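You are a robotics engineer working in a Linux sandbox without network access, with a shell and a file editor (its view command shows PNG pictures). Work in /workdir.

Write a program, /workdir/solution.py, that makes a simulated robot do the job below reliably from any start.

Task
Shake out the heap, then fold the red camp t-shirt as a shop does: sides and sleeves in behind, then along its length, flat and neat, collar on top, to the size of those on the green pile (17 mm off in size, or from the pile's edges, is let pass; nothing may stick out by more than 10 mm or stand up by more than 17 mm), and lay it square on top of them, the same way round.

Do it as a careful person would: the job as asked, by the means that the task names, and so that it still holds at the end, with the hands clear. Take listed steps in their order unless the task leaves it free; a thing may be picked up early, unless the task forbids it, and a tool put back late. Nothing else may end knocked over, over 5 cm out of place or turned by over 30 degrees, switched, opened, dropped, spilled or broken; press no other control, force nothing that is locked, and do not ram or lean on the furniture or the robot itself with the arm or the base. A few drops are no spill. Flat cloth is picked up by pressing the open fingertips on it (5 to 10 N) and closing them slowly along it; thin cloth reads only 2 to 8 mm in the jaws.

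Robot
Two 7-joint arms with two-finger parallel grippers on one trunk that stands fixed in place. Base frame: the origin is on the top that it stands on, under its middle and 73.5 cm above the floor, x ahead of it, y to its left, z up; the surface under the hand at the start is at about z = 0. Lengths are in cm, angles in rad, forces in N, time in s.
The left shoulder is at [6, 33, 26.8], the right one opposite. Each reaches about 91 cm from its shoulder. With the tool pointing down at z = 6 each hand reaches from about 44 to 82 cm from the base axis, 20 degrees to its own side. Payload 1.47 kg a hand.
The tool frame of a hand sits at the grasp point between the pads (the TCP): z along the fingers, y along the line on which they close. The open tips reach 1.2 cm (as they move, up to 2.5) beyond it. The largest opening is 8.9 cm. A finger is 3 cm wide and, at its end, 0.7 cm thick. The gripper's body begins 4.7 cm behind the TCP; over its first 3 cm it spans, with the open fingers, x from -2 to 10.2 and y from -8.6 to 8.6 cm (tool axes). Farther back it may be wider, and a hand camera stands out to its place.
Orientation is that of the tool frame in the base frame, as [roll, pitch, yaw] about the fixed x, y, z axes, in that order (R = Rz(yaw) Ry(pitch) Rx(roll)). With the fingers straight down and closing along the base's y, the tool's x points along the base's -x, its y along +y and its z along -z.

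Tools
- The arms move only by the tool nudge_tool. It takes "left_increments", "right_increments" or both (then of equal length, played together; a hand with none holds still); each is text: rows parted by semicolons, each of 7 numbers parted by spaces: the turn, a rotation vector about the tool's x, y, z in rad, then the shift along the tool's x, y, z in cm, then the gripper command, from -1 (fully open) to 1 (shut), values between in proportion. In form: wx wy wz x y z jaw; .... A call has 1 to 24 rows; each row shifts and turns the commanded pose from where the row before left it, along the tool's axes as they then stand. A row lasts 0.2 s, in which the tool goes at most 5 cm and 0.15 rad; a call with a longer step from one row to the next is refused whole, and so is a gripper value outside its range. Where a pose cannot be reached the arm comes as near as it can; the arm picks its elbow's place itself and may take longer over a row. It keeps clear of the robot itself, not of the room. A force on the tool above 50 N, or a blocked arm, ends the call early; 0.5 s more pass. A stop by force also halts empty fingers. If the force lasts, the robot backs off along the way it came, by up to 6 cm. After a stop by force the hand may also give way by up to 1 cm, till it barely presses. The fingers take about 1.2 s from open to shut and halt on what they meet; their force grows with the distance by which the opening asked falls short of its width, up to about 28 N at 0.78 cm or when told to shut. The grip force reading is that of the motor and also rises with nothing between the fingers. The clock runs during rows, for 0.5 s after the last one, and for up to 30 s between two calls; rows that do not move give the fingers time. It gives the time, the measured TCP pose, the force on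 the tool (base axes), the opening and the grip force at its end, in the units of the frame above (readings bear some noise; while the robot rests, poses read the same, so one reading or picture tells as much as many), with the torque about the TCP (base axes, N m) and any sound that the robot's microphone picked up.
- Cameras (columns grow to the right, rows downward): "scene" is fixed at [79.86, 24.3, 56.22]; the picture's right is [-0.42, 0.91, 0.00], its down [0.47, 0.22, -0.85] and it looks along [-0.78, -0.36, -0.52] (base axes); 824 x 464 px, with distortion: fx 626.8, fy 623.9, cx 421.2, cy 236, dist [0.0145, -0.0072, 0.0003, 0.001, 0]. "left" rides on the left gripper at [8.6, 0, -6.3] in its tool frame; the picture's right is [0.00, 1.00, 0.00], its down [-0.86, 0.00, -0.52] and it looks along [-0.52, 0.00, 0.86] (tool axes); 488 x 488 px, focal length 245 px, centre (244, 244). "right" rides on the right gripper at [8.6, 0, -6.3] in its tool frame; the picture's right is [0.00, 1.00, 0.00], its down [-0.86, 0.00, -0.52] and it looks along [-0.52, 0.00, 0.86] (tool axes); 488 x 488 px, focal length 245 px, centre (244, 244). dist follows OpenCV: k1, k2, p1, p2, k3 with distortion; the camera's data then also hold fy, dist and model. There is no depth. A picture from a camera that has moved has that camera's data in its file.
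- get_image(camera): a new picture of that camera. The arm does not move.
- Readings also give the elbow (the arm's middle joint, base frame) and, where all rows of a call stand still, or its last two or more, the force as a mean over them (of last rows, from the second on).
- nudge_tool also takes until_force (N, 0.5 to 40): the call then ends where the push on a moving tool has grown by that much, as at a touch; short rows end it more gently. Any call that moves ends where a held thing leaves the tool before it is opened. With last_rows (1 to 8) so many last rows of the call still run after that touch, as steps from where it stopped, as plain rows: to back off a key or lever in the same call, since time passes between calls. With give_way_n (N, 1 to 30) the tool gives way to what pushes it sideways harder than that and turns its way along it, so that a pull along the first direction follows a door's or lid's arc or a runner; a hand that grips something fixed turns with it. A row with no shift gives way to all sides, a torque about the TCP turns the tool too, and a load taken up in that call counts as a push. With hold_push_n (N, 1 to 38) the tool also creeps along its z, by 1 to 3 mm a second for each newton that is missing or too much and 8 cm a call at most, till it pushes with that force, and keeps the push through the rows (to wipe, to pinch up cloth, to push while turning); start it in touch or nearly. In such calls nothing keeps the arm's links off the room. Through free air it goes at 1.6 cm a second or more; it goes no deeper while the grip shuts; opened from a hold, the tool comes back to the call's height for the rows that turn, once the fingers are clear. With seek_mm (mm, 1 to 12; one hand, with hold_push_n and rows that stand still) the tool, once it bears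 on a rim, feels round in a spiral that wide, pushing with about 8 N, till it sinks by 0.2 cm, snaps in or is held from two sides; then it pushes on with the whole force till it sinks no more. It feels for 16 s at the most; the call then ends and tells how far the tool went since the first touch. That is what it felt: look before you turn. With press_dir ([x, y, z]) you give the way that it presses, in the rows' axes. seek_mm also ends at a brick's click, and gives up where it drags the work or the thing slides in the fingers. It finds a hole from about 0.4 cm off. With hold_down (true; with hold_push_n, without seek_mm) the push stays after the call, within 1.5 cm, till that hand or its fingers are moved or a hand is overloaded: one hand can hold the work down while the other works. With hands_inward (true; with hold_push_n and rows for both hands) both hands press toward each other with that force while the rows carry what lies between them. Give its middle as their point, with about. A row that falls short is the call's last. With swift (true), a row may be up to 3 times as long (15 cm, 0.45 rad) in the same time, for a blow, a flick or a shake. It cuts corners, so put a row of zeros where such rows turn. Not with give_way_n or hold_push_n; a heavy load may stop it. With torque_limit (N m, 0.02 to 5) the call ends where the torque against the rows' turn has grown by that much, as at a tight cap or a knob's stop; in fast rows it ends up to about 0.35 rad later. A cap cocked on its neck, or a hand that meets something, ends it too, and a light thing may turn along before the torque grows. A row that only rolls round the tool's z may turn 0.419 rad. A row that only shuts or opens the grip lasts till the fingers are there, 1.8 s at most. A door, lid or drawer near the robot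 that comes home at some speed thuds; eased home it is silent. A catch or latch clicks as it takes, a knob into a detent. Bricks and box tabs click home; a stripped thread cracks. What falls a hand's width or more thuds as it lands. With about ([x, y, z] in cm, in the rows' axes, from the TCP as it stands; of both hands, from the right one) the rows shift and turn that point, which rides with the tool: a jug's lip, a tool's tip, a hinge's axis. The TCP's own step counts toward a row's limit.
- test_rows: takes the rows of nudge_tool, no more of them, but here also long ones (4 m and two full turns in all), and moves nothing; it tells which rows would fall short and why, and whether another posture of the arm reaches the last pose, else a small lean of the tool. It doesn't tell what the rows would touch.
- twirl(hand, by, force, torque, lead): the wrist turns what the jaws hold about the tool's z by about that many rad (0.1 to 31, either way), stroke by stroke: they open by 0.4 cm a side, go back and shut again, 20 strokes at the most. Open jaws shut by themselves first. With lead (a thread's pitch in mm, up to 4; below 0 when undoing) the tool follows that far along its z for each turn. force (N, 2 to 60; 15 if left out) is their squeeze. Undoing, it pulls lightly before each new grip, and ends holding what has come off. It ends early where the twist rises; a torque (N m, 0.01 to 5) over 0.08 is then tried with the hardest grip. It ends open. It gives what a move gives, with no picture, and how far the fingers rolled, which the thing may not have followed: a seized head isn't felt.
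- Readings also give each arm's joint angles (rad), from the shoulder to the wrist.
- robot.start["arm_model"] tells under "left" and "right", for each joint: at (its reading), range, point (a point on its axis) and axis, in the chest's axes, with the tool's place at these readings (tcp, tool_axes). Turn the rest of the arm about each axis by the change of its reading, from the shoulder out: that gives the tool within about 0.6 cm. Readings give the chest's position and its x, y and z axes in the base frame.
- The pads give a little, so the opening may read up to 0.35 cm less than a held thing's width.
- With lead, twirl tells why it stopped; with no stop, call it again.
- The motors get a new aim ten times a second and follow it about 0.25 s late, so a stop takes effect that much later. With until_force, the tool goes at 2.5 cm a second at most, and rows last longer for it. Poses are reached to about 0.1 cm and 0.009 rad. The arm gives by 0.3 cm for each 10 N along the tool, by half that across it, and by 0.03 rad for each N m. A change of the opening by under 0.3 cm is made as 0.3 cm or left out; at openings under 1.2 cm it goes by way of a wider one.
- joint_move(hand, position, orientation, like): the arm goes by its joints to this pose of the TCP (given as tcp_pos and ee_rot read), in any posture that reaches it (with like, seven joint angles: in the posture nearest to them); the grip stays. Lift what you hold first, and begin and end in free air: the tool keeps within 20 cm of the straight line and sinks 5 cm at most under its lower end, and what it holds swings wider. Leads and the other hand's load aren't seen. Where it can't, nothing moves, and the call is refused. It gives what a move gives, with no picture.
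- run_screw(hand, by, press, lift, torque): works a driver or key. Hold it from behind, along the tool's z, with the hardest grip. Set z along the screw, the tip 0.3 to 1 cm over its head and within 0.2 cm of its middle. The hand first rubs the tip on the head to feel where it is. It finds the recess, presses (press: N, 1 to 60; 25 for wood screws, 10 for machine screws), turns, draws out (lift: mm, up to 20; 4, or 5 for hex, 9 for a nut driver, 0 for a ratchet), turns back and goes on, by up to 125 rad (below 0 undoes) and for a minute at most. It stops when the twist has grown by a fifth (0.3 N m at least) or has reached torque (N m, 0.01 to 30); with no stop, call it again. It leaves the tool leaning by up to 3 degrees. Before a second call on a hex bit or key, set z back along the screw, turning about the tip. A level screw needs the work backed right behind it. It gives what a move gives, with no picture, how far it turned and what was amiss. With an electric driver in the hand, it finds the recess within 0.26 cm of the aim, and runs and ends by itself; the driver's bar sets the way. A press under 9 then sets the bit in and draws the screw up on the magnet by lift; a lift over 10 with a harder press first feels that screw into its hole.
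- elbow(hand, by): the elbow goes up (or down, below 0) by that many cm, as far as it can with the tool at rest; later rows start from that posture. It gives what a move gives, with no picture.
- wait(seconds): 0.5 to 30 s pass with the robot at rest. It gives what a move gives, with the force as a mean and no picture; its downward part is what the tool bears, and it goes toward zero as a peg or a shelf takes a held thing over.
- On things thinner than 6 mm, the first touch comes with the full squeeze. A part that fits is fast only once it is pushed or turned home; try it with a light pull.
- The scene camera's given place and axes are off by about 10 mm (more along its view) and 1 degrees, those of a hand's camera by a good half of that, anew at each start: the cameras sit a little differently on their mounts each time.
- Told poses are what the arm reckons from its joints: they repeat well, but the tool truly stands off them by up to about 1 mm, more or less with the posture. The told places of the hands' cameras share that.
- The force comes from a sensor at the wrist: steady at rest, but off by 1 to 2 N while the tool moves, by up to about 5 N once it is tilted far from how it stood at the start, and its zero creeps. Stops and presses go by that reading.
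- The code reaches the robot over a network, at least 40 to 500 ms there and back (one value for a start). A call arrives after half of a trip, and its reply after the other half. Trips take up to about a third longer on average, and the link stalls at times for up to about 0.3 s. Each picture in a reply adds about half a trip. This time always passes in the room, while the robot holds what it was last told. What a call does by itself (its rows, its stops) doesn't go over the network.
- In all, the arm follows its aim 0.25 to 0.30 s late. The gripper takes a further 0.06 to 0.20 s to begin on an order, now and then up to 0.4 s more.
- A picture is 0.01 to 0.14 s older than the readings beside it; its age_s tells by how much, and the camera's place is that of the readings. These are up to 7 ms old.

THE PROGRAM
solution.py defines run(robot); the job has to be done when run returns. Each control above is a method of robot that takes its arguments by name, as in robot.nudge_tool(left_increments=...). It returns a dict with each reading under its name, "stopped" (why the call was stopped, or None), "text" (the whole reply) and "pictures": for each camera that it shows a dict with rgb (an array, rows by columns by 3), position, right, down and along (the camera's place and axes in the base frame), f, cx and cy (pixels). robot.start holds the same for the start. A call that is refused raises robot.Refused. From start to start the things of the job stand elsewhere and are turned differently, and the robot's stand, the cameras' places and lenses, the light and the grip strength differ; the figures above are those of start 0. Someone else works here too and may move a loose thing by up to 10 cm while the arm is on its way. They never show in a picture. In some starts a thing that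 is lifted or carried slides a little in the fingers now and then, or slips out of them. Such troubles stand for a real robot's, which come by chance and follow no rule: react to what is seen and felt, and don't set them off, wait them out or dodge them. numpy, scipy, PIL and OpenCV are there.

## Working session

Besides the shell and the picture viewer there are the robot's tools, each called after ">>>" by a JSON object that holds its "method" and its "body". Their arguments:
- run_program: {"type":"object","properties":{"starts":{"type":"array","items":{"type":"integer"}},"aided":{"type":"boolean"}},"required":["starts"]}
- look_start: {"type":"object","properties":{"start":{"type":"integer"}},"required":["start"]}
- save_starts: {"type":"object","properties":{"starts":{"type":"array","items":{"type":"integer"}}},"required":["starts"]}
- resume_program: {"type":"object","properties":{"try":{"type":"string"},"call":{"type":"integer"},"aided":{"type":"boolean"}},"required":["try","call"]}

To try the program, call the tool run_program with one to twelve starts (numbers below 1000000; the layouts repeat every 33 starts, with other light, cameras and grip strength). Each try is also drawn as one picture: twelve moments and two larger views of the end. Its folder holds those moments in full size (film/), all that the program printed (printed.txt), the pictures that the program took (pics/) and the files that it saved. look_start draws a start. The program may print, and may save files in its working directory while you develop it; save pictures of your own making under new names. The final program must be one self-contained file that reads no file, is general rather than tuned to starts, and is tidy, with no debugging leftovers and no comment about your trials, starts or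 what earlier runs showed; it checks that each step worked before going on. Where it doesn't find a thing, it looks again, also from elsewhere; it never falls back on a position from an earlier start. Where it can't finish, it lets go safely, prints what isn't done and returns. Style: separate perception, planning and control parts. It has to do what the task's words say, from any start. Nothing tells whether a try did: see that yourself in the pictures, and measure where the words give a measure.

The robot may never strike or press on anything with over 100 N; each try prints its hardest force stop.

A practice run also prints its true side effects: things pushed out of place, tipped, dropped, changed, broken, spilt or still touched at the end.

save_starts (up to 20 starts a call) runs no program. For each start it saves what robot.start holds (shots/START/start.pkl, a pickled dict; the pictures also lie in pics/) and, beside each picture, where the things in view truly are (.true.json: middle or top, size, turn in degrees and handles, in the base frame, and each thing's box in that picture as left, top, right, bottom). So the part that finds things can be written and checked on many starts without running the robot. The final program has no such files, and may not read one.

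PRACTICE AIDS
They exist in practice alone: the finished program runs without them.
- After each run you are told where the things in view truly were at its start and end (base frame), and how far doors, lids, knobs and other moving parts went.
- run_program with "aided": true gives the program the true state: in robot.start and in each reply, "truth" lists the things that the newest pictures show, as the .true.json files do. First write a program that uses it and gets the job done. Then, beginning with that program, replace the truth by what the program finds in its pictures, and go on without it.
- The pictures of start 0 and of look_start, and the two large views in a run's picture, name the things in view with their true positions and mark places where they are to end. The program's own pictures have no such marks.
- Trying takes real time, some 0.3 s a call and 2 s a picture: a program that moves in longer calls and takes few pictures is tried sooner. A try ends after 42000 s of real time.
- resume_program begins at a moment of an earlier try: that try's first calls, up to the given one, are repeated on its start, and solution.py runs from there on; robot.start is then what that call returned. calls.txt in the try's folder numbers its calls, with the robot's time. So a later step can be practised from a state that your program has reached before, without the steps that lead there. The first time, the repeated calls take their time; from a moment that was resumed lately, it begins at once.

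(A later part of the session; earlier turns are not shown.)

View /workdir/dev/m.png

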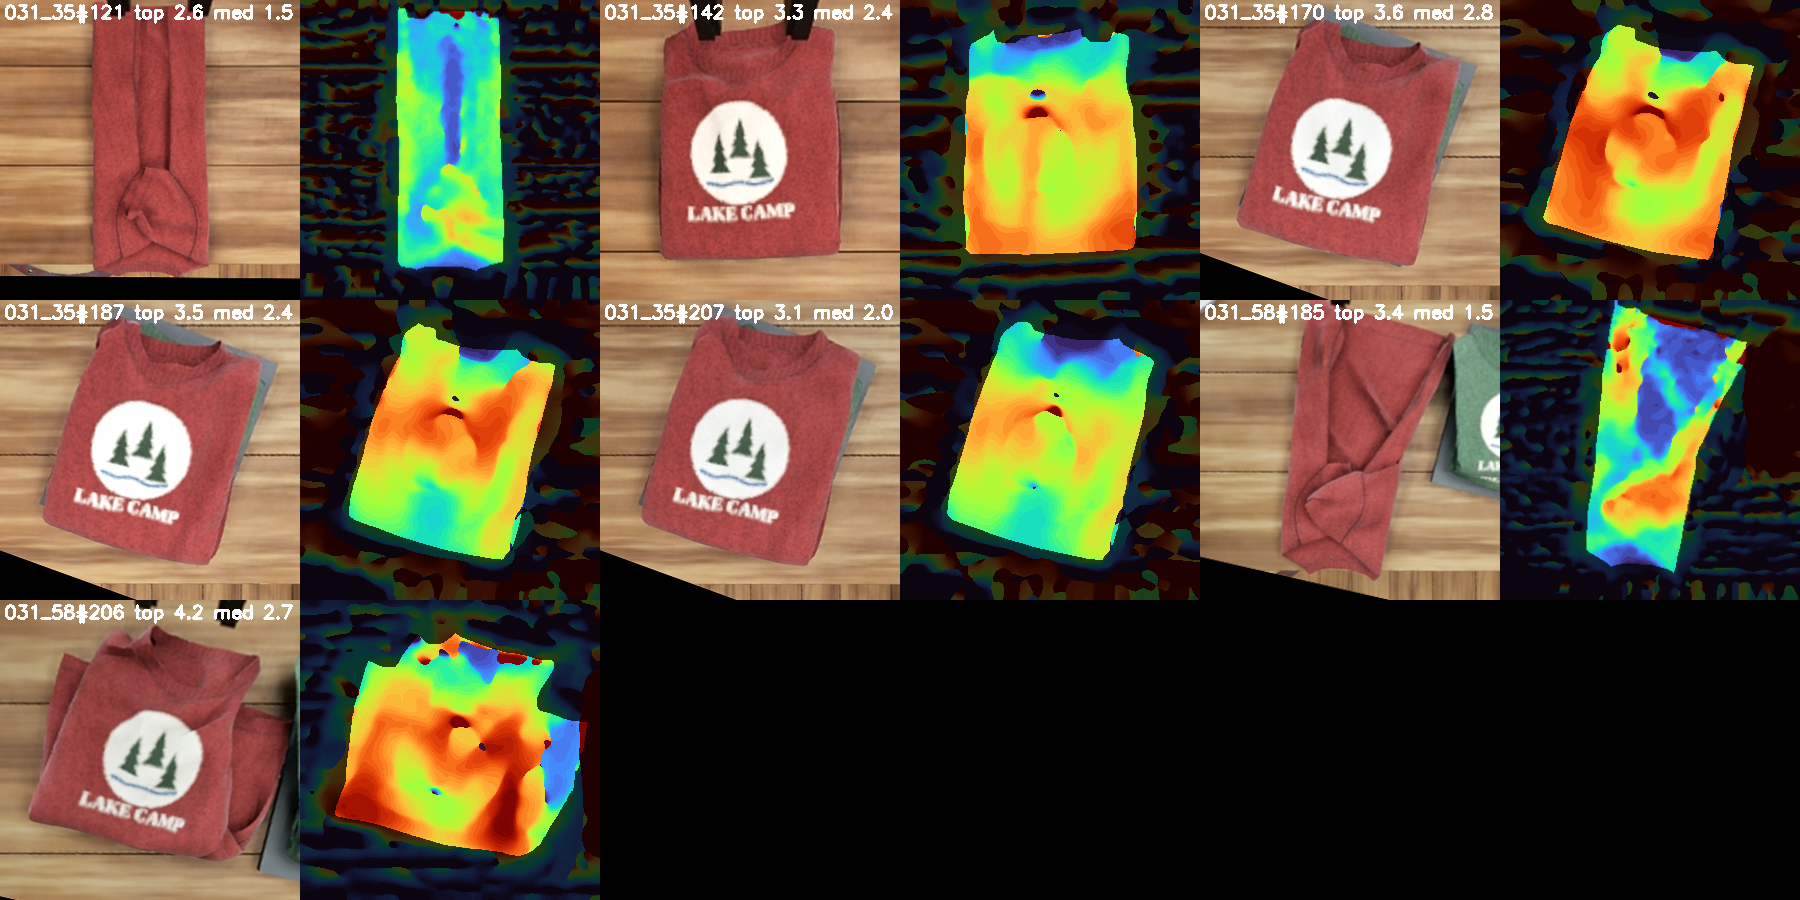

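```bash
cd /workdir; wc -l src/*.py dev/*.py; cat mk.sh; cat src/a_head.py src/b_maps.py
```

```text
    72 src/a_head.py
   218 src/b_maps.py
   181 src/c_things.py
   103 src/d0_pose.py
    71 src/d1_sites.py
   287 src/d2_moves.py
   189 src/e_control.py
   287 src/f_job.py
    60 dev/base.py
    11 dev/cap.py
    13 dev/db.py
    15 dev/e1.py
    36 dev/e2.py
    22 dev/e3.py
    23 dev/e4.py
    78 dev/e5.py
     7 dev/ed.py
    68 dev/f1.py
    20 dev/f2.py
    24 dev/feas.py
    41 dev/fit.py
    43 dev/fl.py
    33 dev/g1.py
    27 dev/geo.py
    67 dev/gl.py
    26 dev/h0.py
    40 dev/h1.py
    29 dev/hm.py
    27 dev/j1.py
    25 dev/lay.py
   106 dev/lib.py
    25 dev/mkl.py
    60 dev/mock.py
    14 dev/mont.py
    36 dev/perc.py
    17 dev/r1.py
    19 dev/reg.py
     5 dev/s1.py
     3 dev/s2.py
    19 dev/sh.py
    22 dev/show.py
    12 dev/sites.py
    35 dev/spy.py
    24 dev/sv.py
    13 dev/t1.py
    15 dev/t2.py
    11 dev/tab.py
    13 dev/tf.py
    18 dev/tp.py
    16 dev/tq.py
    26 dev/vis.py
    41 dev/wrap.py
  2693 total
#!/bin/bash
cd /workdir; cat src/a_head.py src/b_maps.py src/c_things.py src/d*.py src/e*.py $(ls src/f*.py 2>/dev/null) "$@" > solution.py && python3 -m py_compile solution.py && date
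"""Shake out the red t-shirt, fold it as a shop does and lay it on the green pile.

Lengths are in cm and angles in rad, in the robot's base frame. The file has four parts:
perception (pictures to maps and poses), planning (where to grip and which way to go),
control (hand motions) and the job, which ties them together and checks every step.
"""
import math
from contextlib import suppress
from dataclasses import dataclass, replace
from itertools import product
from typing import Callable

import cv2
import numpy as np
from scipy import ndimage
from scipy.optimize import least_squares
from scipy.spatial.transform import Rotation

LEFT, RIGHT = HANDS = ("left", "right")
SIDE = {LEFT: 1, RIGHT: -1}
SHOULDER = {LEFT: np.array([6.0, 33.0]), RIGHT: np.array([6.0, -33.0])}
rad = math.radians


class Setback(Exception):
    """A step did not go as planned."""


class Lost(Exception):
    """Something that the job needs cannot be found."""


class Miss(Setback):
    """The fingers shut on nothing."""


def unit(v):
    return np.asarray(v, float) / (np.linalg.norm(v) + 1e-9)


def perp(v):
    return np.array([-v[1], v[0]])


def heading(v):
    return math.atan2(v[1], v[0])


def direction(angle):
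    return np.array([math.cos(angle), math.sin(angle)])


def near_angle(angle, reference, period):
    return angle + period * round((reference - angle) / period)


def dense(polygon, step=1.0):
    """Evenly spaced points round a polygon."""
    ends = zip(polygon, np.roll(polygon, -1, axis=0))
    return np.vstack([np.linspace(a, b, math.ceil(np.linalg.norm(b - a) / step), endpoint=False) for a, b in ends])


def mirrored(half):
    """The closed, symmetric polygon of which one half is given."""
    half = np.array(half, float)
    return np.vstack([half, half[::-1] * [-1, 1]])


def other(hand):
    return LEFT if hand == RIGHT else RIGHT


# ---------------------------------------------------------------- perception: maps

CELL = 0.2
ORIGIN = np.array([-6.0, -76.0])
MAP_SHAPE = (450, 760)
GRID = ORIGIN + CELL * np.moveaxis(np.indices(MAP_SHAPE), 0, -1)
CLEAR_ROWS = 282  # below this row a hand camera sees its own fingers
RED, GREEN, PALE = 0.5, -0.18, 0.33  # limits of View.tint and View.pallor


def to_cell(xy):
    """Column and row of a place on the map."""
    return ((np.asarray(xy) - ORIGIN) / CELL)[..., ::-1]


def to_place(cell):
    return np.asarray(cell, float)[..., ::-1] * CELL + ORIGIN


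def sample(image, xy, outside=0.0):
    cell = to_cell(xy)
    return ndimage.map_coordinates(image, [cell[..., 1], cell[..., 0]], output=float, order=1, cval=outside)


def blur(image, cm):
    return cv2.GaussianBlur(image.astype(np.float32), (0, 0), cm / CELL)


def disc(cm):
    size = 2 * round(cm / CELL) + 1
    return cv2.getStructuringElement(cv2.MORPH_ELLIPSE, (size, size))


def grow(mask, cm):
    return cv2.dilate(mask.astype(np.uint8), disc(cm)) > 0


def shrink(mask, cm):
    return cv2.erode(mask.astype(np.uint8), disc(cm)) > 0


def largest_patch(mask):
    count, labels, stats, _ = cv2.connectedComponentsWithStats(mask.astype(np.uint8))
    return labels == 1 + np.argmax(stats[1:, cv2.CC_STAT_AREA]) if count > 1 else mask


def hull(mask):
    filled = np.zeros(mask.shape, np.uint8)
    if mask.any():
        cv2.fillConvexPoly(filled, cv2.convexHull(cv2.findNonZero(mask.astype(np.uint8))), 1)
    return filled > 0


def area(mask):
    return float(np.count_nonzero(mask)) * CELL ** 2


def clearance(mask):
    """Distance to the mask's outline: positive inside, negative outside."""
    inside = cv2.distanceTransform(mask.astype(np.uint8), cv2.DIST_L2, 5)
    outside = cv2.distanceTransform((~mask).astype(np.uint8), cv2.DIST_L2, 5)
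    return np.clip(CELL * np.where(mask, inside - 0.5, 0.5 - outside), -100, 100)


def distance_map(xy):
    return np.linalg.norm(GRID - xy, axis=-1)


def outline(mask):
    contours, _ = cv2.findContours(mask.astype(np.uint8), cv2.RETR_EXTERNAL, cv2.CHAIN_APPROX_NONE)
    return to_place(max(contours, key=len)[:, 0])


class View:
    """A hand camera's picture; mount is the camera's turn and shift from its told place."""

    def __init__(self, hand, picture, mount):
        self.hand, self.picture, self.rgb = hand, picture, np.asarray(picture["rgb"])
        told = np.array([picture["right"], picture["down"], picture["along"]], float).T
        self.axes = told @ Rotation.from_rotvec(mount[:3]).as_matrix()
        self.eye = np.array(picture["position"], float) + told @ mount[3:]
        self.centre = np.array([picture["cx"], picture["cy"]]) - 0.5
        self.focal = picture["f"]

    def pixel(self, xy, z):
        local = (xy - self.eye[:2]) @ self.axes[:2] + (z - self.eye[2]) * self.axes[2]
        return self.centre + self.focal * local[..., :2] / np.maximum(local[..., 2:], 1e-3)

    def place(self, pixel, z):
        ray = (pixel - self.centre) / self.focal @ self.axes[:, :2].T + self.axes[:, 2]
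        return self.eye[:2] + ray[..., :2] * (z - self.eye[2]) / ray[..., 2:]

    def from_above(self, image, z):
        """The image as a map of the plane at height z, and where that plane is in sight."""
        pixel = self.pixel(GRID, z).astype(np.float32)
        seen = (pixel > 1).all(-1) & (pixel < [image.shape[1] - 2, CLEAR_ROWS]).all(-1)
        pixel = np.clip(pixel, -5, 5000)
        return cv2.remap(image, pixel, None, cv2.INTER_LINEAR, borderMode=cv2.BORDER_REPLICATE), seen

    def log_colour(self):
        return np.log(cv2.GaussianBlur(self.rgb.astype(np.float32), (0, 0), 0.6) + 6)

    def tint(self):
        """Positive on red and negative on green; wood, greys and shadows lie near zero."""
        colour = self.log_colour()
        tint = colour[..., 0] + colour[..., 2] - 2 * colour[..., 1]
        return tint - np.median(tint[:CLEAR_ROWS])

    def pallor(self):
        """Positive on white print, near or below zero on wood and on red cloth."""
        colour = self.log_colour()
        pallor = colour[..., 2] - colour[..., 0]
        return pallor - np.median(pallor[:CLEAR_ROWS])

    def grain(self):
        """The fine texture of the table's plane with even contrast, and where it is seen."""
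        grey, seen = self.from_above(self.log_colour()[..., :2].mean(-1), 0.0)
        tint, _ = self.from_above(self.tint(), 0.0)
        fine = blur(grey, 0.2) - blur(grey, 1.0)
        cloth = grow(shrink((tint > RED) | (tint < GREEN), 1.0), 2.0)
        return fine / np.sqrt(blur(fine ** 2, 2.0) + 2e-5), seen & ~cloth


def grain_matches(first, second, reach):
    """Places at which two grain maps show the same wood: both places and a weight matrix."""
    (a, seen_a), (b, seen_b) = first, second
    half, search = 20, round(reach / CELL)
    room = half + search
    usable = ndimage.minimum_filter(seen_a & seen_b, 2 * half + 1)
    usable[:room] = usable[-room:] = usable[:, :room] = usable[:, -room:] = False
    for row, col in np.argwhere(usable[::half, ::half]) * half:
        score = cv2.matchTemplate(b[row - room:row + room + 1, col - room:col + room + 1],
                                  a[row - half:row + half + 1, col - half:col + half + 1], cv2.TM_CCOEFF_NORMED)
        i, j = np.unravel_index(np.argmax(score), score.shape)
        if score[i, j] < 0.7 or not (0 < i < 2 * search and 0 < j < 2 * search):
            continue
        s = score[i - 1:i + 2, j - 1:j + 2]
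        mixed = (s[0, 2] + s[2, 0] - s[0, 0] - s[2, 2]) / 4
        sharpness = np.array([[2 * s[1, 1] - s[0, 1] - s[2, 1], mixed], [mixed, 2 * s[1, 1] - s[1, 0] - s[1, 2]]])
        values, vectors = np.linalg.eigh(sharpness)
        if values[0] > 1e-3:
            peak = np.linalg.solve(sharpness, [(s[2, 1] - s[0, 1]) / 2, (s[1, 2] - s[1, 0]) / 2])
            place = GRID[row, col]
            yield place, place + CELL * (np.array([i, j]) - search + np.clip(peak, -1, 1)), \
                vectors * np.sqrt(np.minimum(values / 0.1, 1)) @ vectors.T


def calibrate(pictures):
    """The mounts of both hand cameras that make the table's grain agree in all (hand, picture)."""
    spread = np.tile([0.012] * 3 + [0.6] * 3, 2)
    guess = np.zeros(12)

    def mounts_of(x):
        return dict(zip(HANDS, (x * spread).reshape(2, 6)))

    def views_of(x):
        return [View(hand, picture, mounts_of(x)[hand]) for hand, picture in pictures]

    for reach in (3.0, 1.0):
        views = views_of(guess)
        grains = [view.grain() for view in views]
        links = []
        for i in range(len(views)):
            for j in range(i):
                found = list(grain_matches(grains[i], grains[j], reach))
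                if found:
                    a, b, weight = (np.array(column) for column in zip(*found))
                    links.append((i, j, views[i].pixel(a, 0.0), views[j].pixel(b, 0.0), weight))

        def misfit(x):
            now = views_of(x)
            gaps = [np.einsum("nij,nj->ni", weight, now[i].place(a, 0.0) - now[j].place(b, 0.0)).ravel()
                    for i, j, a, b, weight in links]
            return np.concatenate(gaps + [0.1 * x])

        for tolerance in (0.1 * reach, 0.04):
            guess = least_squares(misfit, guess, loss="cauchy", f_scale=tolerance).x
    return mounts_of(guess)


def find_table(views):
    """Mask of the table top: the rectangle within which views from different places agree."""
    grains = [view.grain() for view in views]
    total, count = np.zeros(MAP_SHAPE), np.zeros(MAP_SHAPE)
    for i, (a, seen_a) in enumerate(grains):
        for b, seen_b in grains[:i]:
            both = seen_a & seen_b
            total += both * blur(a * b, 1.0) / np.sqrt(blur(a * a, 1.0) * blur(b * b, 1.0) + 1e-3)
            count += both
    agreement = total / np.maximum(count, 1)
    vote = np.where(count > 0, np.clip(agreement - 0.42, -0.3, 0.3), -0.01)
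    for view in views:
        tint, seen = view.from_above(view.tint(), 3.0)
        for cloth in (tint > RED, tint < GREEN):
            vote[grow(largest_patch(shrink(cloth & seen, 1.0)), 4.0) & (vote < 0)] = 0.0
    mean = sum(grain * seen for grain, seen in grains) / np.maximum(sum(seen for _, seen in grains), 1)
    slope_x, slope_y = np.gradient(mean)
    turn = np.angle((((slope_x + 1j * slope_y) ** 2)[agreement > 0.6]).sum()) / 2
    axes = np.array([direction(turn), perp(direction(turn))])
    steps = np.arange(-100, 100, 0.5)
    votes = sample(vote, np.stack(np.meshgrid(steps, steps, indexing="ij"), -1) @ axes)
    spans = [slice(0, len(steps)), slice(0, len(steps))]
    spans[1] = best_span(np.maximum(votes, -0.02).sum(0))
    for _ in range(3):
        spans[0] = best_span(votes[:, spans[1]].sum(1))
        spans[1] = best_span(votes[spans[0]].sum(0))
    along = GRID @ axes.T
    low, high = np.array([[steps[s.start], steps[s.stop - 1]] for s in spans]).T
    return ((along > low + 0.7) & (along < high - 0.7)).all(-1)


def best_span(values):
    """The slice of values with the greatest sum."""
    sums = np.concatenate([[0], np.cumsum(values)])
    stop = int(np.argmax(sums - np.minimum.accumulate(sums)))
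    return slice(int(np.argmin(sums[:stop + 1])), max(stop, 1))
```

```bash
cd /workdir; cat src/c_things.py
```

```text
# ---------------------------------------------------------------- perception: pile and shirt

PILE_TOP = 5.1

# The outline of the flat shirt: across from its middle, and along from the hem.
HALF_WIDTH, LENGTH = 15.6, 42.0
SLEEVE_TIP = np.array([24.8, 32.0])
OUTLINE = dense(mirrored([[HALF_WIDTH, 0.0], [HALF_WIDTH, 26.0], [19.2, 24.4], SLEEVE_TIP, [13.4, 38.1],
                          [5.3, 41.1], [4.5, LENGTH], [1.8, 41.1]]))


@dataclass
class Frame:
    """A place on the map with a direction; across counts to the left of ahead."""
    centre: np.ndarray
    ahead: np.ndarray

    def outward(self, hand):
        return SIDE[hand] * perp(self.ahead)

    def at(self, across, along):
        return self.centre + across * perp(self.ahead) + along * self.ahead

    def local(self, xy):
        return (xy - self.centre) @ np.array([perp(self.ahead), self.ahead]).T


@dataclass
class Box(Frame):
    width: float
    length: float

    def mask(self, margin=0.0):
        return (np.abs(self.local(GRID)) < np.array([self.width, self.length]) / 2 + margin).all(-1)


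@dataclass
class Cloth:
    """A shirt on the map: all of it, its white print, and whether the picture holds all of it."""
    mask: np.ndarray
    printed: np.ndarray
    whole: bool

    def middle(self):
        return GRID[self.mask].mean(0)

    def shows_front(self):
        return area(self.printed) > 9.0

    def edge(self, point, outward, band=1.2):
        """The outermost place of the cloth on the line through a point."""
        offsets = GRID[self.mask] - point
        offsets = offsets[np.abs(offsets @ perp(outward)) < band]
        if not len(offsets):
            raise Setback("the shirt is not where it should be")
        return point + outward * (np.percentile(offsets @ outward, 99) + 0.2)

    def corner(self, merit):
        """The outline's point that is best in merit and sharpness, and the way into the cloth."""
        points, kernel = outline(self.mask), disc(3.5).astype(np.float32)
        bluntness = sample(cv2.filter2D(self.mask.astype(np.float32), -1, kernel / kernel.sum()), points)
        tip = points[np.argmax(merit(points) - 20 * bluntness)]
        return tip, unit(GRID[self.mask & (distance_map(tip) < 4)].mean(0) - tip)

    def box(self, ahead, play):
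        """The tightest box round the cloth that points within play of the given way."""
        points = GRID[self.mask][::3]

        def box_for(turn, trim):
            axes = np.array([perp(direction(turn)), direction(turn)])
            low, high = np.percentile(points @ axes.T, [trim, 100 - trim], axis=0)
            return Box((low + high) / 2 @ axes, axes[1], *(high - low) * 100 / (100 - 2 * trim))

        turns = heading(ahead) + np.arange(-play, play + 1e-6, rad(0.5))
        sizes = [box.width * box.length for box in (box_for(turn, 2.0) for turn in turns)]
        return box_for(turns[np.argmin(ndimage.gaussian_filter1d(sizes, 3))], 0.4)

    def folded_box(self):
        """The box of a folded shirt; ahead runs from the collar to the fold, where the print lies."""
        return self.box(GRID[self.printed].mean(0) - self.middle(), rad(30))


def emblems(pale, dyed):
    """The broad pale patches that the dyed cloth surrounds for the most part."""
    patches = grow(shrink(pale, 0.6), 1.0)
    count, labels = cv2.connectedComponents(patches.astype(np.uint8))
    rims = np.where(ndimage.binary_fill_holes(pale & patches) | patches, 0, ndimage.maximum_filter(labels, 7))
    shares = np.bincount(rims.ravel(), dyed.ravel(), count) / np.maximum(np.bincount(rims.ravel(), minlength=count), 1)
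    return patches & (shares > 0.5)[labels]


def find_cloth(view, z, colour, within):
    """The largest patch of red or green cloth, taken to lie at height z; None where there is none."""
    tint, seen = view.from_above(view.tint(), z)
    pallor, _ = view.from_above(view.pallor(), z)
    dyed = (tint > RED if colour == "red" else tint < GREEN) & seen & within
    dyed &= largest_patch(grow(shrink(dyed, 0.4), 1.0))
    pale = (pallor > PALE) & seen & ~dyed
    mask = ndimage.binary_fill_holes(dyed | (grow(pale, 0.4) & grow(emblems(pale, dyed), 4.0) & hull(dyed)))
    mask = largest_patch(shrink(grow(mask, 0.4), 0.4))
    if area(mask) < 60:
        return None
    return Cloth(mask, pale & shrink(mask, 0.6), not (grow(mask, 0.6) & ~seen).any())


def find_hem(cloth, outward):
    """The hem's middle and the way into the body, where the cloth ends in a hem on the given side."""
    a, b = (cloth.corner(lambda points: points @ (outward + side * perp(outward)))[0] for side in (1, -1))
    inward, width = perp(unit(b - a)), np.linalg.norm(b - a)
    hem = Frame((a + b) / 2, -np.sign(inward @ outward) * inward)
    across, along = hem.local(outline(cloth.mask)).T
    rim = along[(np.abs(across) < width / 2 - 4) & (along < 12)]
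    cuts = [across[np.abs(along - depth) < 0.3] for depth in (4, 11, 18)]
    if not (24 < width < 35 and len(rim) and all(len(cut) for cut in cuts)):
        return None
    tube = all(26 < np.ptp(cut) < 34 and abs(cut.max() + cut.min()) < 10 for cut in cuts)
    return hem if tube and np.ptp(rim) < 2.0 else None


@dataclass
class Spread:
    """The spread shirt: the middle of its hem, and the steps for 1 cm across and along it."""
    hem: np.ndarray
    axes: np.ndarray

    def at(self, across, along):
        return self.hem + np.array([across, along]) @ self.axes

    def frame(self):
        return Frame(self.hem, unit(self.axes[1]))


def fit_spread(cloth, hem, table, sides=HANDS):
    """Lays the flat shirt's outline on the cloth; also gives the share of the body's outline that fits."""
    depth = clearance(cloth.mask)

    def spread_of(x):
        along = direction(x[2])
        return Spread(x[:2], np.array([(1 + x[3]) * perp(along) + x[5] * along, (1 + x[4]) * along]))

    def misfit(x):
        spread = spread_of(x)
        return np.concatenate([sample(depth, spread.hem + points @ spread.axes, -20.0), 12 * x[3:]])

    guess = np.array([*hem.centre, heading(hem.ahead), 0, 0, 0])
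    unfolded = np.any([SIDE[side] * OUTLINE[:, 0] > -7 for side in sides], axis=0)
    points = OUTLINE[unfolded & (sample(table, hem.centre + OUTLINE @ spread_of(guess).axes) > 0.5)]
    for tolerance in (2.0, 0.7, 0.3):
        guess = least_squares(misfit, guess, loss="cauchy", f_scale=tolerance, x_scale=[1, 1] + [0.05] * 4).x
    body = (points[:, 1] < 22) | (np.abs(points[:, 0]) < 9)
    return spread_of(guess), float(np.mean(np.abs(misfit(guess)[:-3][body]) < 1.0))


def sleeve_tip(cloth, spread, side):
    frame = spread.frame()
    way = frame.outward(side) + 0.3 * frame.ahead
    return cloth.corner(lambda points: 1.5 * points @ way - 50 * (frame.local(points)[:, 1] < 22))[0]


def sleeve_cover(cloth, spread):
    """How much of its place the less spread sleeve covers, between 0 and 1."""
    corners = np.array([[HALF_WIDTH, 26.5], [19.0, 25.2], SLEEVE_TIP - [0.6, 0.2], [HALF_WIDTH, 36.2]])
    inside = np.vstack([dense(corners.mean(0) + (corners - corners.mean(0)) * share, 0.5) for share in (1.0, 0.8, 0.6)])
    return min(sample(cloth.mask, spread.hem + inside * [side, 1] @ spread.axes).mean() for side in (1, -1))


def find_strip(cloth, ahead):
    """The box of the shirt with its sides folded in, on the line through the middles of its two ends."""
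    box = cloth.box(ahead, rad(20))
    hem, shoulders = (sum(cloth.edge(box.at(0, along), box.outward(hand), 2.5) for hand in HANDS) / 2
                      for along in (4 - box.length / 2, box.length / 2 - 8))
    axis = unit(shoulders - hem)
    return replace(box, centre=hem + axis * ((box.centre - hem) @ axis), ahead=axis)


def side_error(cloth, frame, side, half_width):
    """How far a folded side's edge strays from its line."""
    line = [frame.at(SIDE[side] * half_width, along) for along in np.arange(2.0, 35.0, 2.0)]
    return max(abs((cloth.edge(point, frame.outward(side)) - point) @ frame.outward(side)) for point in line)
```

```bash
cd /workdir; cat src/d0_pose.py src/d1_sites.py
```

```text
# ---------------------------------------------------------------- planning: hand poses

FINGER = 2.5  # the nearly shut fingertips reach this far beyond the TCP
CLEAR_HEIGHT = 16.0  # free hands travel at least this high
NO_LEAN = np.zeros(2)


def leaning(lean):
    return Rotation.from_rotvec([lean[1], -lean[0], 0]).as_matrix()


@dataclass
class Pose:
    """A hand's fingertips, its turn about the vertical, the way its fingers lean, and its opening.

    The camera stands out opposite to the yaw's direction, and the fingers close across it.
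    """
    tip: np.ndarray
    yaw: float
    lean: np.ndarray
    gap: float

    @property
    def xy(self):
        return self.tip[:2]

    def axes(self):
        return leaning(self.lean) @ Rotation.from_rotvec([0, 0, self.yaw]).as_matrix() @ np.diag([-1.0, 1.0, -1.0])

    def tcp(self):
        return self.tip - FINGER * self.axes()[:, 2]

    def blend(self, to, share):
        return Pose(*(a + (b - a) * share for a, b in zip(vars(self).values(), vars(to).values())))

    def rows_to(self, to, step, turn):
        swing = abs(to.yaw - self.yaw) + np.linalg.norm(to.lean - self.lean)
        way = np.linalg.norm(to.tip - self.tip) + FINGER * np.linalg.norm(to.lean - self.lean)
        return math.ceil(max(way / step, swing / turn) - 1e-6)

    def shifted(self, xy=(0.0, 0.0), z=0.0, **changes):
        return replace(self, tip=self.tip + [*xy, z], **changes)


def easy_yaw(hand, xy):
    """The yaw in the middle of the wrist's range; the camera then faces away from the shoulder."""
    return heading(np.asarray(xy[:2]) - SHOULDER[hand]) + SIDE[hand] * math.pi


def wrist_turn(hand, pose):
    return SIDE[hand] * (pose.yaw - easy_yaw(hand, pose.xy))


def posture(hand, pose):
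    """Joint angles near which the arm holds a pose with its elbow up."""
    return [-SIDE[hand] * heading(pose.xy - SHOULDER[hand]), -0.3, 0.0, 2.1, 0.0, 1.3, float(wrist_turn(hand, pose))]


def camera_yaw(hand, xy, camera):
    """The yaw with which the camera stands out the given way."""
    return near_angle(heading(-camera), easy_yaw(hand, xy), 2 * math.pi)


def reach_lean(hand, tip, wanted):
    """The lean nearest to the wanted one that keeps the wrist within the arm's reach."""
    away = np.asarray(tip[:2]) - SHOULDER[hand]
    out, radius = unit(away), np.linalg.norm(away)
    for extra in sorted(range(-70, 76), key=abs):
        lean = wanted + out * rad(extra)
        tilt, bend = np.linalg.norm(lean), lean @ out
        wrist = radius * out - unit(lean) * 27.2 * math.sin(tilt) - out * 7.6 * math.cos(bend)
        height = tip[2] + 27.2 * math.cos(tilt) - 7.6 * math.sin(bend) - 26.8
        if wrist @ out > 6.0 and 12.5 < math.hypot(np.linalg.norm(wrist), height) < 62.5:
            return lean
    return out * rad(60 if radius > 40 else -30)


def pose_at(hand, xy, z, yaw, gap=0.0, lean=NO_LEAN):
    tip = np.array([xy[0], xy[1], z], float)
    return Pose(tip, yaw, reach_lean(hand, tip, lean), gap)


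def moved(hand, pose, xy=(0.0, 0.0), z=0.0, gap=None):
    """A shifted pose that stays within reach."""
    return pose_at(hand, pose.xy + xy, pose.tip[2] + z, pose.yaw, pose.gap if gap is None else gap, pose.lean)


def view_pose(eye, yaw):
    """The pose in which a hand's camera is at eye and looks down with the fingers out of the way."""
    pose = Pose(np.zeros(3), yaw, -direction(yaw) * rad(13.5), 4.0)
    return replace(pose, tip=np.asarray(eye, float) - pose.axes() @ [8.6, 0.0, -6.3 - FINGER])


def parked(hand):
    xy = np.array([27.0, SIDE[hand] * 47.0])
    return pose_at(hand, xy, 28, easy_yaw(hand, xy), 4.0)


LOOKOUTS = [(36, -28), (36, 28), (56, 0), (24, 0), (36, -52), (36, 52)]
SURVEY = [{hand: view_pose((x, SIDE[hand] * y, z), SIDE[hand] * rad(yaw)) for hand in HANDS}
          for x, y, z, yaw in [(30, 30, 56, 100), (42, 20, 58, 180), (29, 34, 60, 180), (41, 22, 46, 260)]]


# ---------------------------------------------------------------- planning: where to work


class Room:
    """The free part of the table, as maps of the distance to its edges and to what stands on it."""

    def __init__(self, table, pile):
        self.table, self.pile = table, pile
        self.to_edge = clearance(table)
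        self.to_pile = -clearance(replace(pile, width=21.0, length=26.0).mask())
        self.to_shoulder = {hand: distance_map(SHOULDER[hand]) for hand in HANDS}
        self.to_robot = np.minimum(np.minimum(*self.to_shoulder.values()) - 6.0, distance_map([0, 0]) - 4.5)

    def can_pinch(self, points, hand):
        radius = sample(self.to_shoulder[hand], points)
        return ((sample(self.to_edge, points) > 0) & (sample(self.to_pile, points) > 1.5)
                & (sample(self.to_robot, points) > 7) & (radius < 80))

    def first_grip(self, cloth, site):
        """The leftmost tip that the right hand can pinch, else the cloth's middle; and the height under it."""
        corner = cloth.corner(lambda points: 0.5 * site.local(points)[:, 0] - 100 * ~self.can_pinch(points, RIGHT))
        if self.can_pinch(corner[0][None], RIGHT)[0]:
            return corner, 0.0
        middle = GRID.reshape(-1, 2)[np.argmax(np.minimum(clearance(cloth.mask), self.to_edge))]
        return (middle, np.zeros(2)), PILE_TOP * float(sample(self.to_pile, middle[None])[0] < 3)

    def reach_needs(self, hand, points, weight=1.0):
        radius = self.to_shoulder[hand]
        return [(radius, 15.5, 2 * weight, points), (radius, 20.0, 0.1 * weight, points),
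                (-radius, -80.0, weight, points), (-radius, -70.0, 0.03 * weight, points)]

    def airing_site(self):
        """Where the shirt is trailed and draped while it is opened out; its centre lies between the hands."""
        drape = np.vstack([dense(mirrored([[26, -1], [18, 31]]), 4.0), [[0, 15]]])
        needs = [(self.to_edge, 2.0, 0.5, [[25, 0], [-25, 0], [17, 33], [-17, 33]]), (self.to_edge, 2.0, 0.2, [[24, 15], [-26, 15]]),
                 (self.to_edge, 7.0, 0.02, drape), (self.to_pile, 1.0, 0.5, drape), (self.to_pile, 6.0, 0.02, drape),
                 (self.to_pile, 3.0, 0.3, [[24, 15], [17, 32]]), (self.to_robot, 2.0, 1.0, drape)]
        for hand in HANDS:
            needs += self.reach_needs(hand, [[SIDE[hand] * 22, -2], [SIDE[hand] * 14, 32]])
        return best_site(needs + self.reach_needs(RIGHT, [[24, 0], [24, 15]], 0.5))

    def folding_site(self):
        """Where the shirt is laid flat and folded; its centre is where the hands hold the hem."""
        shirt = OUTLINE[::3] - [0, 2]
        body, top = np.vstack([shirt[shirt[:, 1] < 31], [[0, 14], [0, 26]]]), shirt[shirt[:, 1] >= 31]
        tips = [[26, 29], [-26, 29]]
        needs = [(self.to_edge, 1.0, 3.0, tips), (self.to_edge, 4.0, 0.1, tips), (self.to_edge, 2.0, 0.04, top),
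                 (self.to_pile, 0.0, 2.0, np.vstack([body, tips])), (self.to_pile, 4.0, 0.1, np.vstack([body, tips])),
                 (self.to_pile, 1.0, 0.2, top), (self.to_robot, 3.0, 2.0, body), (self.to_robot, 14.0, 0.02, body)]
        for hand in HANDS:
            grips = np.array([[14, -1], [5, 0], [-5, 1], [-15, 1], [23, 29], [-6, 29], [7, 38]]) * [SIDE[hand], 1]
            needs += self.reach_needs(hand, grips)
        return best_site(needs)


def best_site(needs):
    """The frame that best meets the needs: (map, least value, weight, points in the frame)."""
    centres = np.stack(np.meshgrid(np.arange(8.0, 36), np.arange(-40.0, 25), indexing="ij"), -1).reshape(-1, 2)
    best = (math.inf, None)
    for turn in rad(4) * np.arange(-10, 11):
        axes = np.array([perp(direction(turn)), direction(turn)])
        cost = 15 * turn ** 2 + 0.003 * np.abs(centres - [21, -4]).sum(1)
        for field, least, weight, points in needs:
            cell = to_cell(centres[:, None] + np.asarray(points) @ axes).round().astype(int)
            value = field[cell[..., 1].clip(0, MAP_SHAPE[0] - 1), cell[..., 0].clip(0, MAP_SHAPE[1] - 1)]
            cost += weight * np.maximum(least - value, 0).max(1) ** 2
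        if cost.min() < best[0]:
            best = (cost.min(), Frame(centres[np.argmin(cost)], axes[1]))
    return best[1]
```

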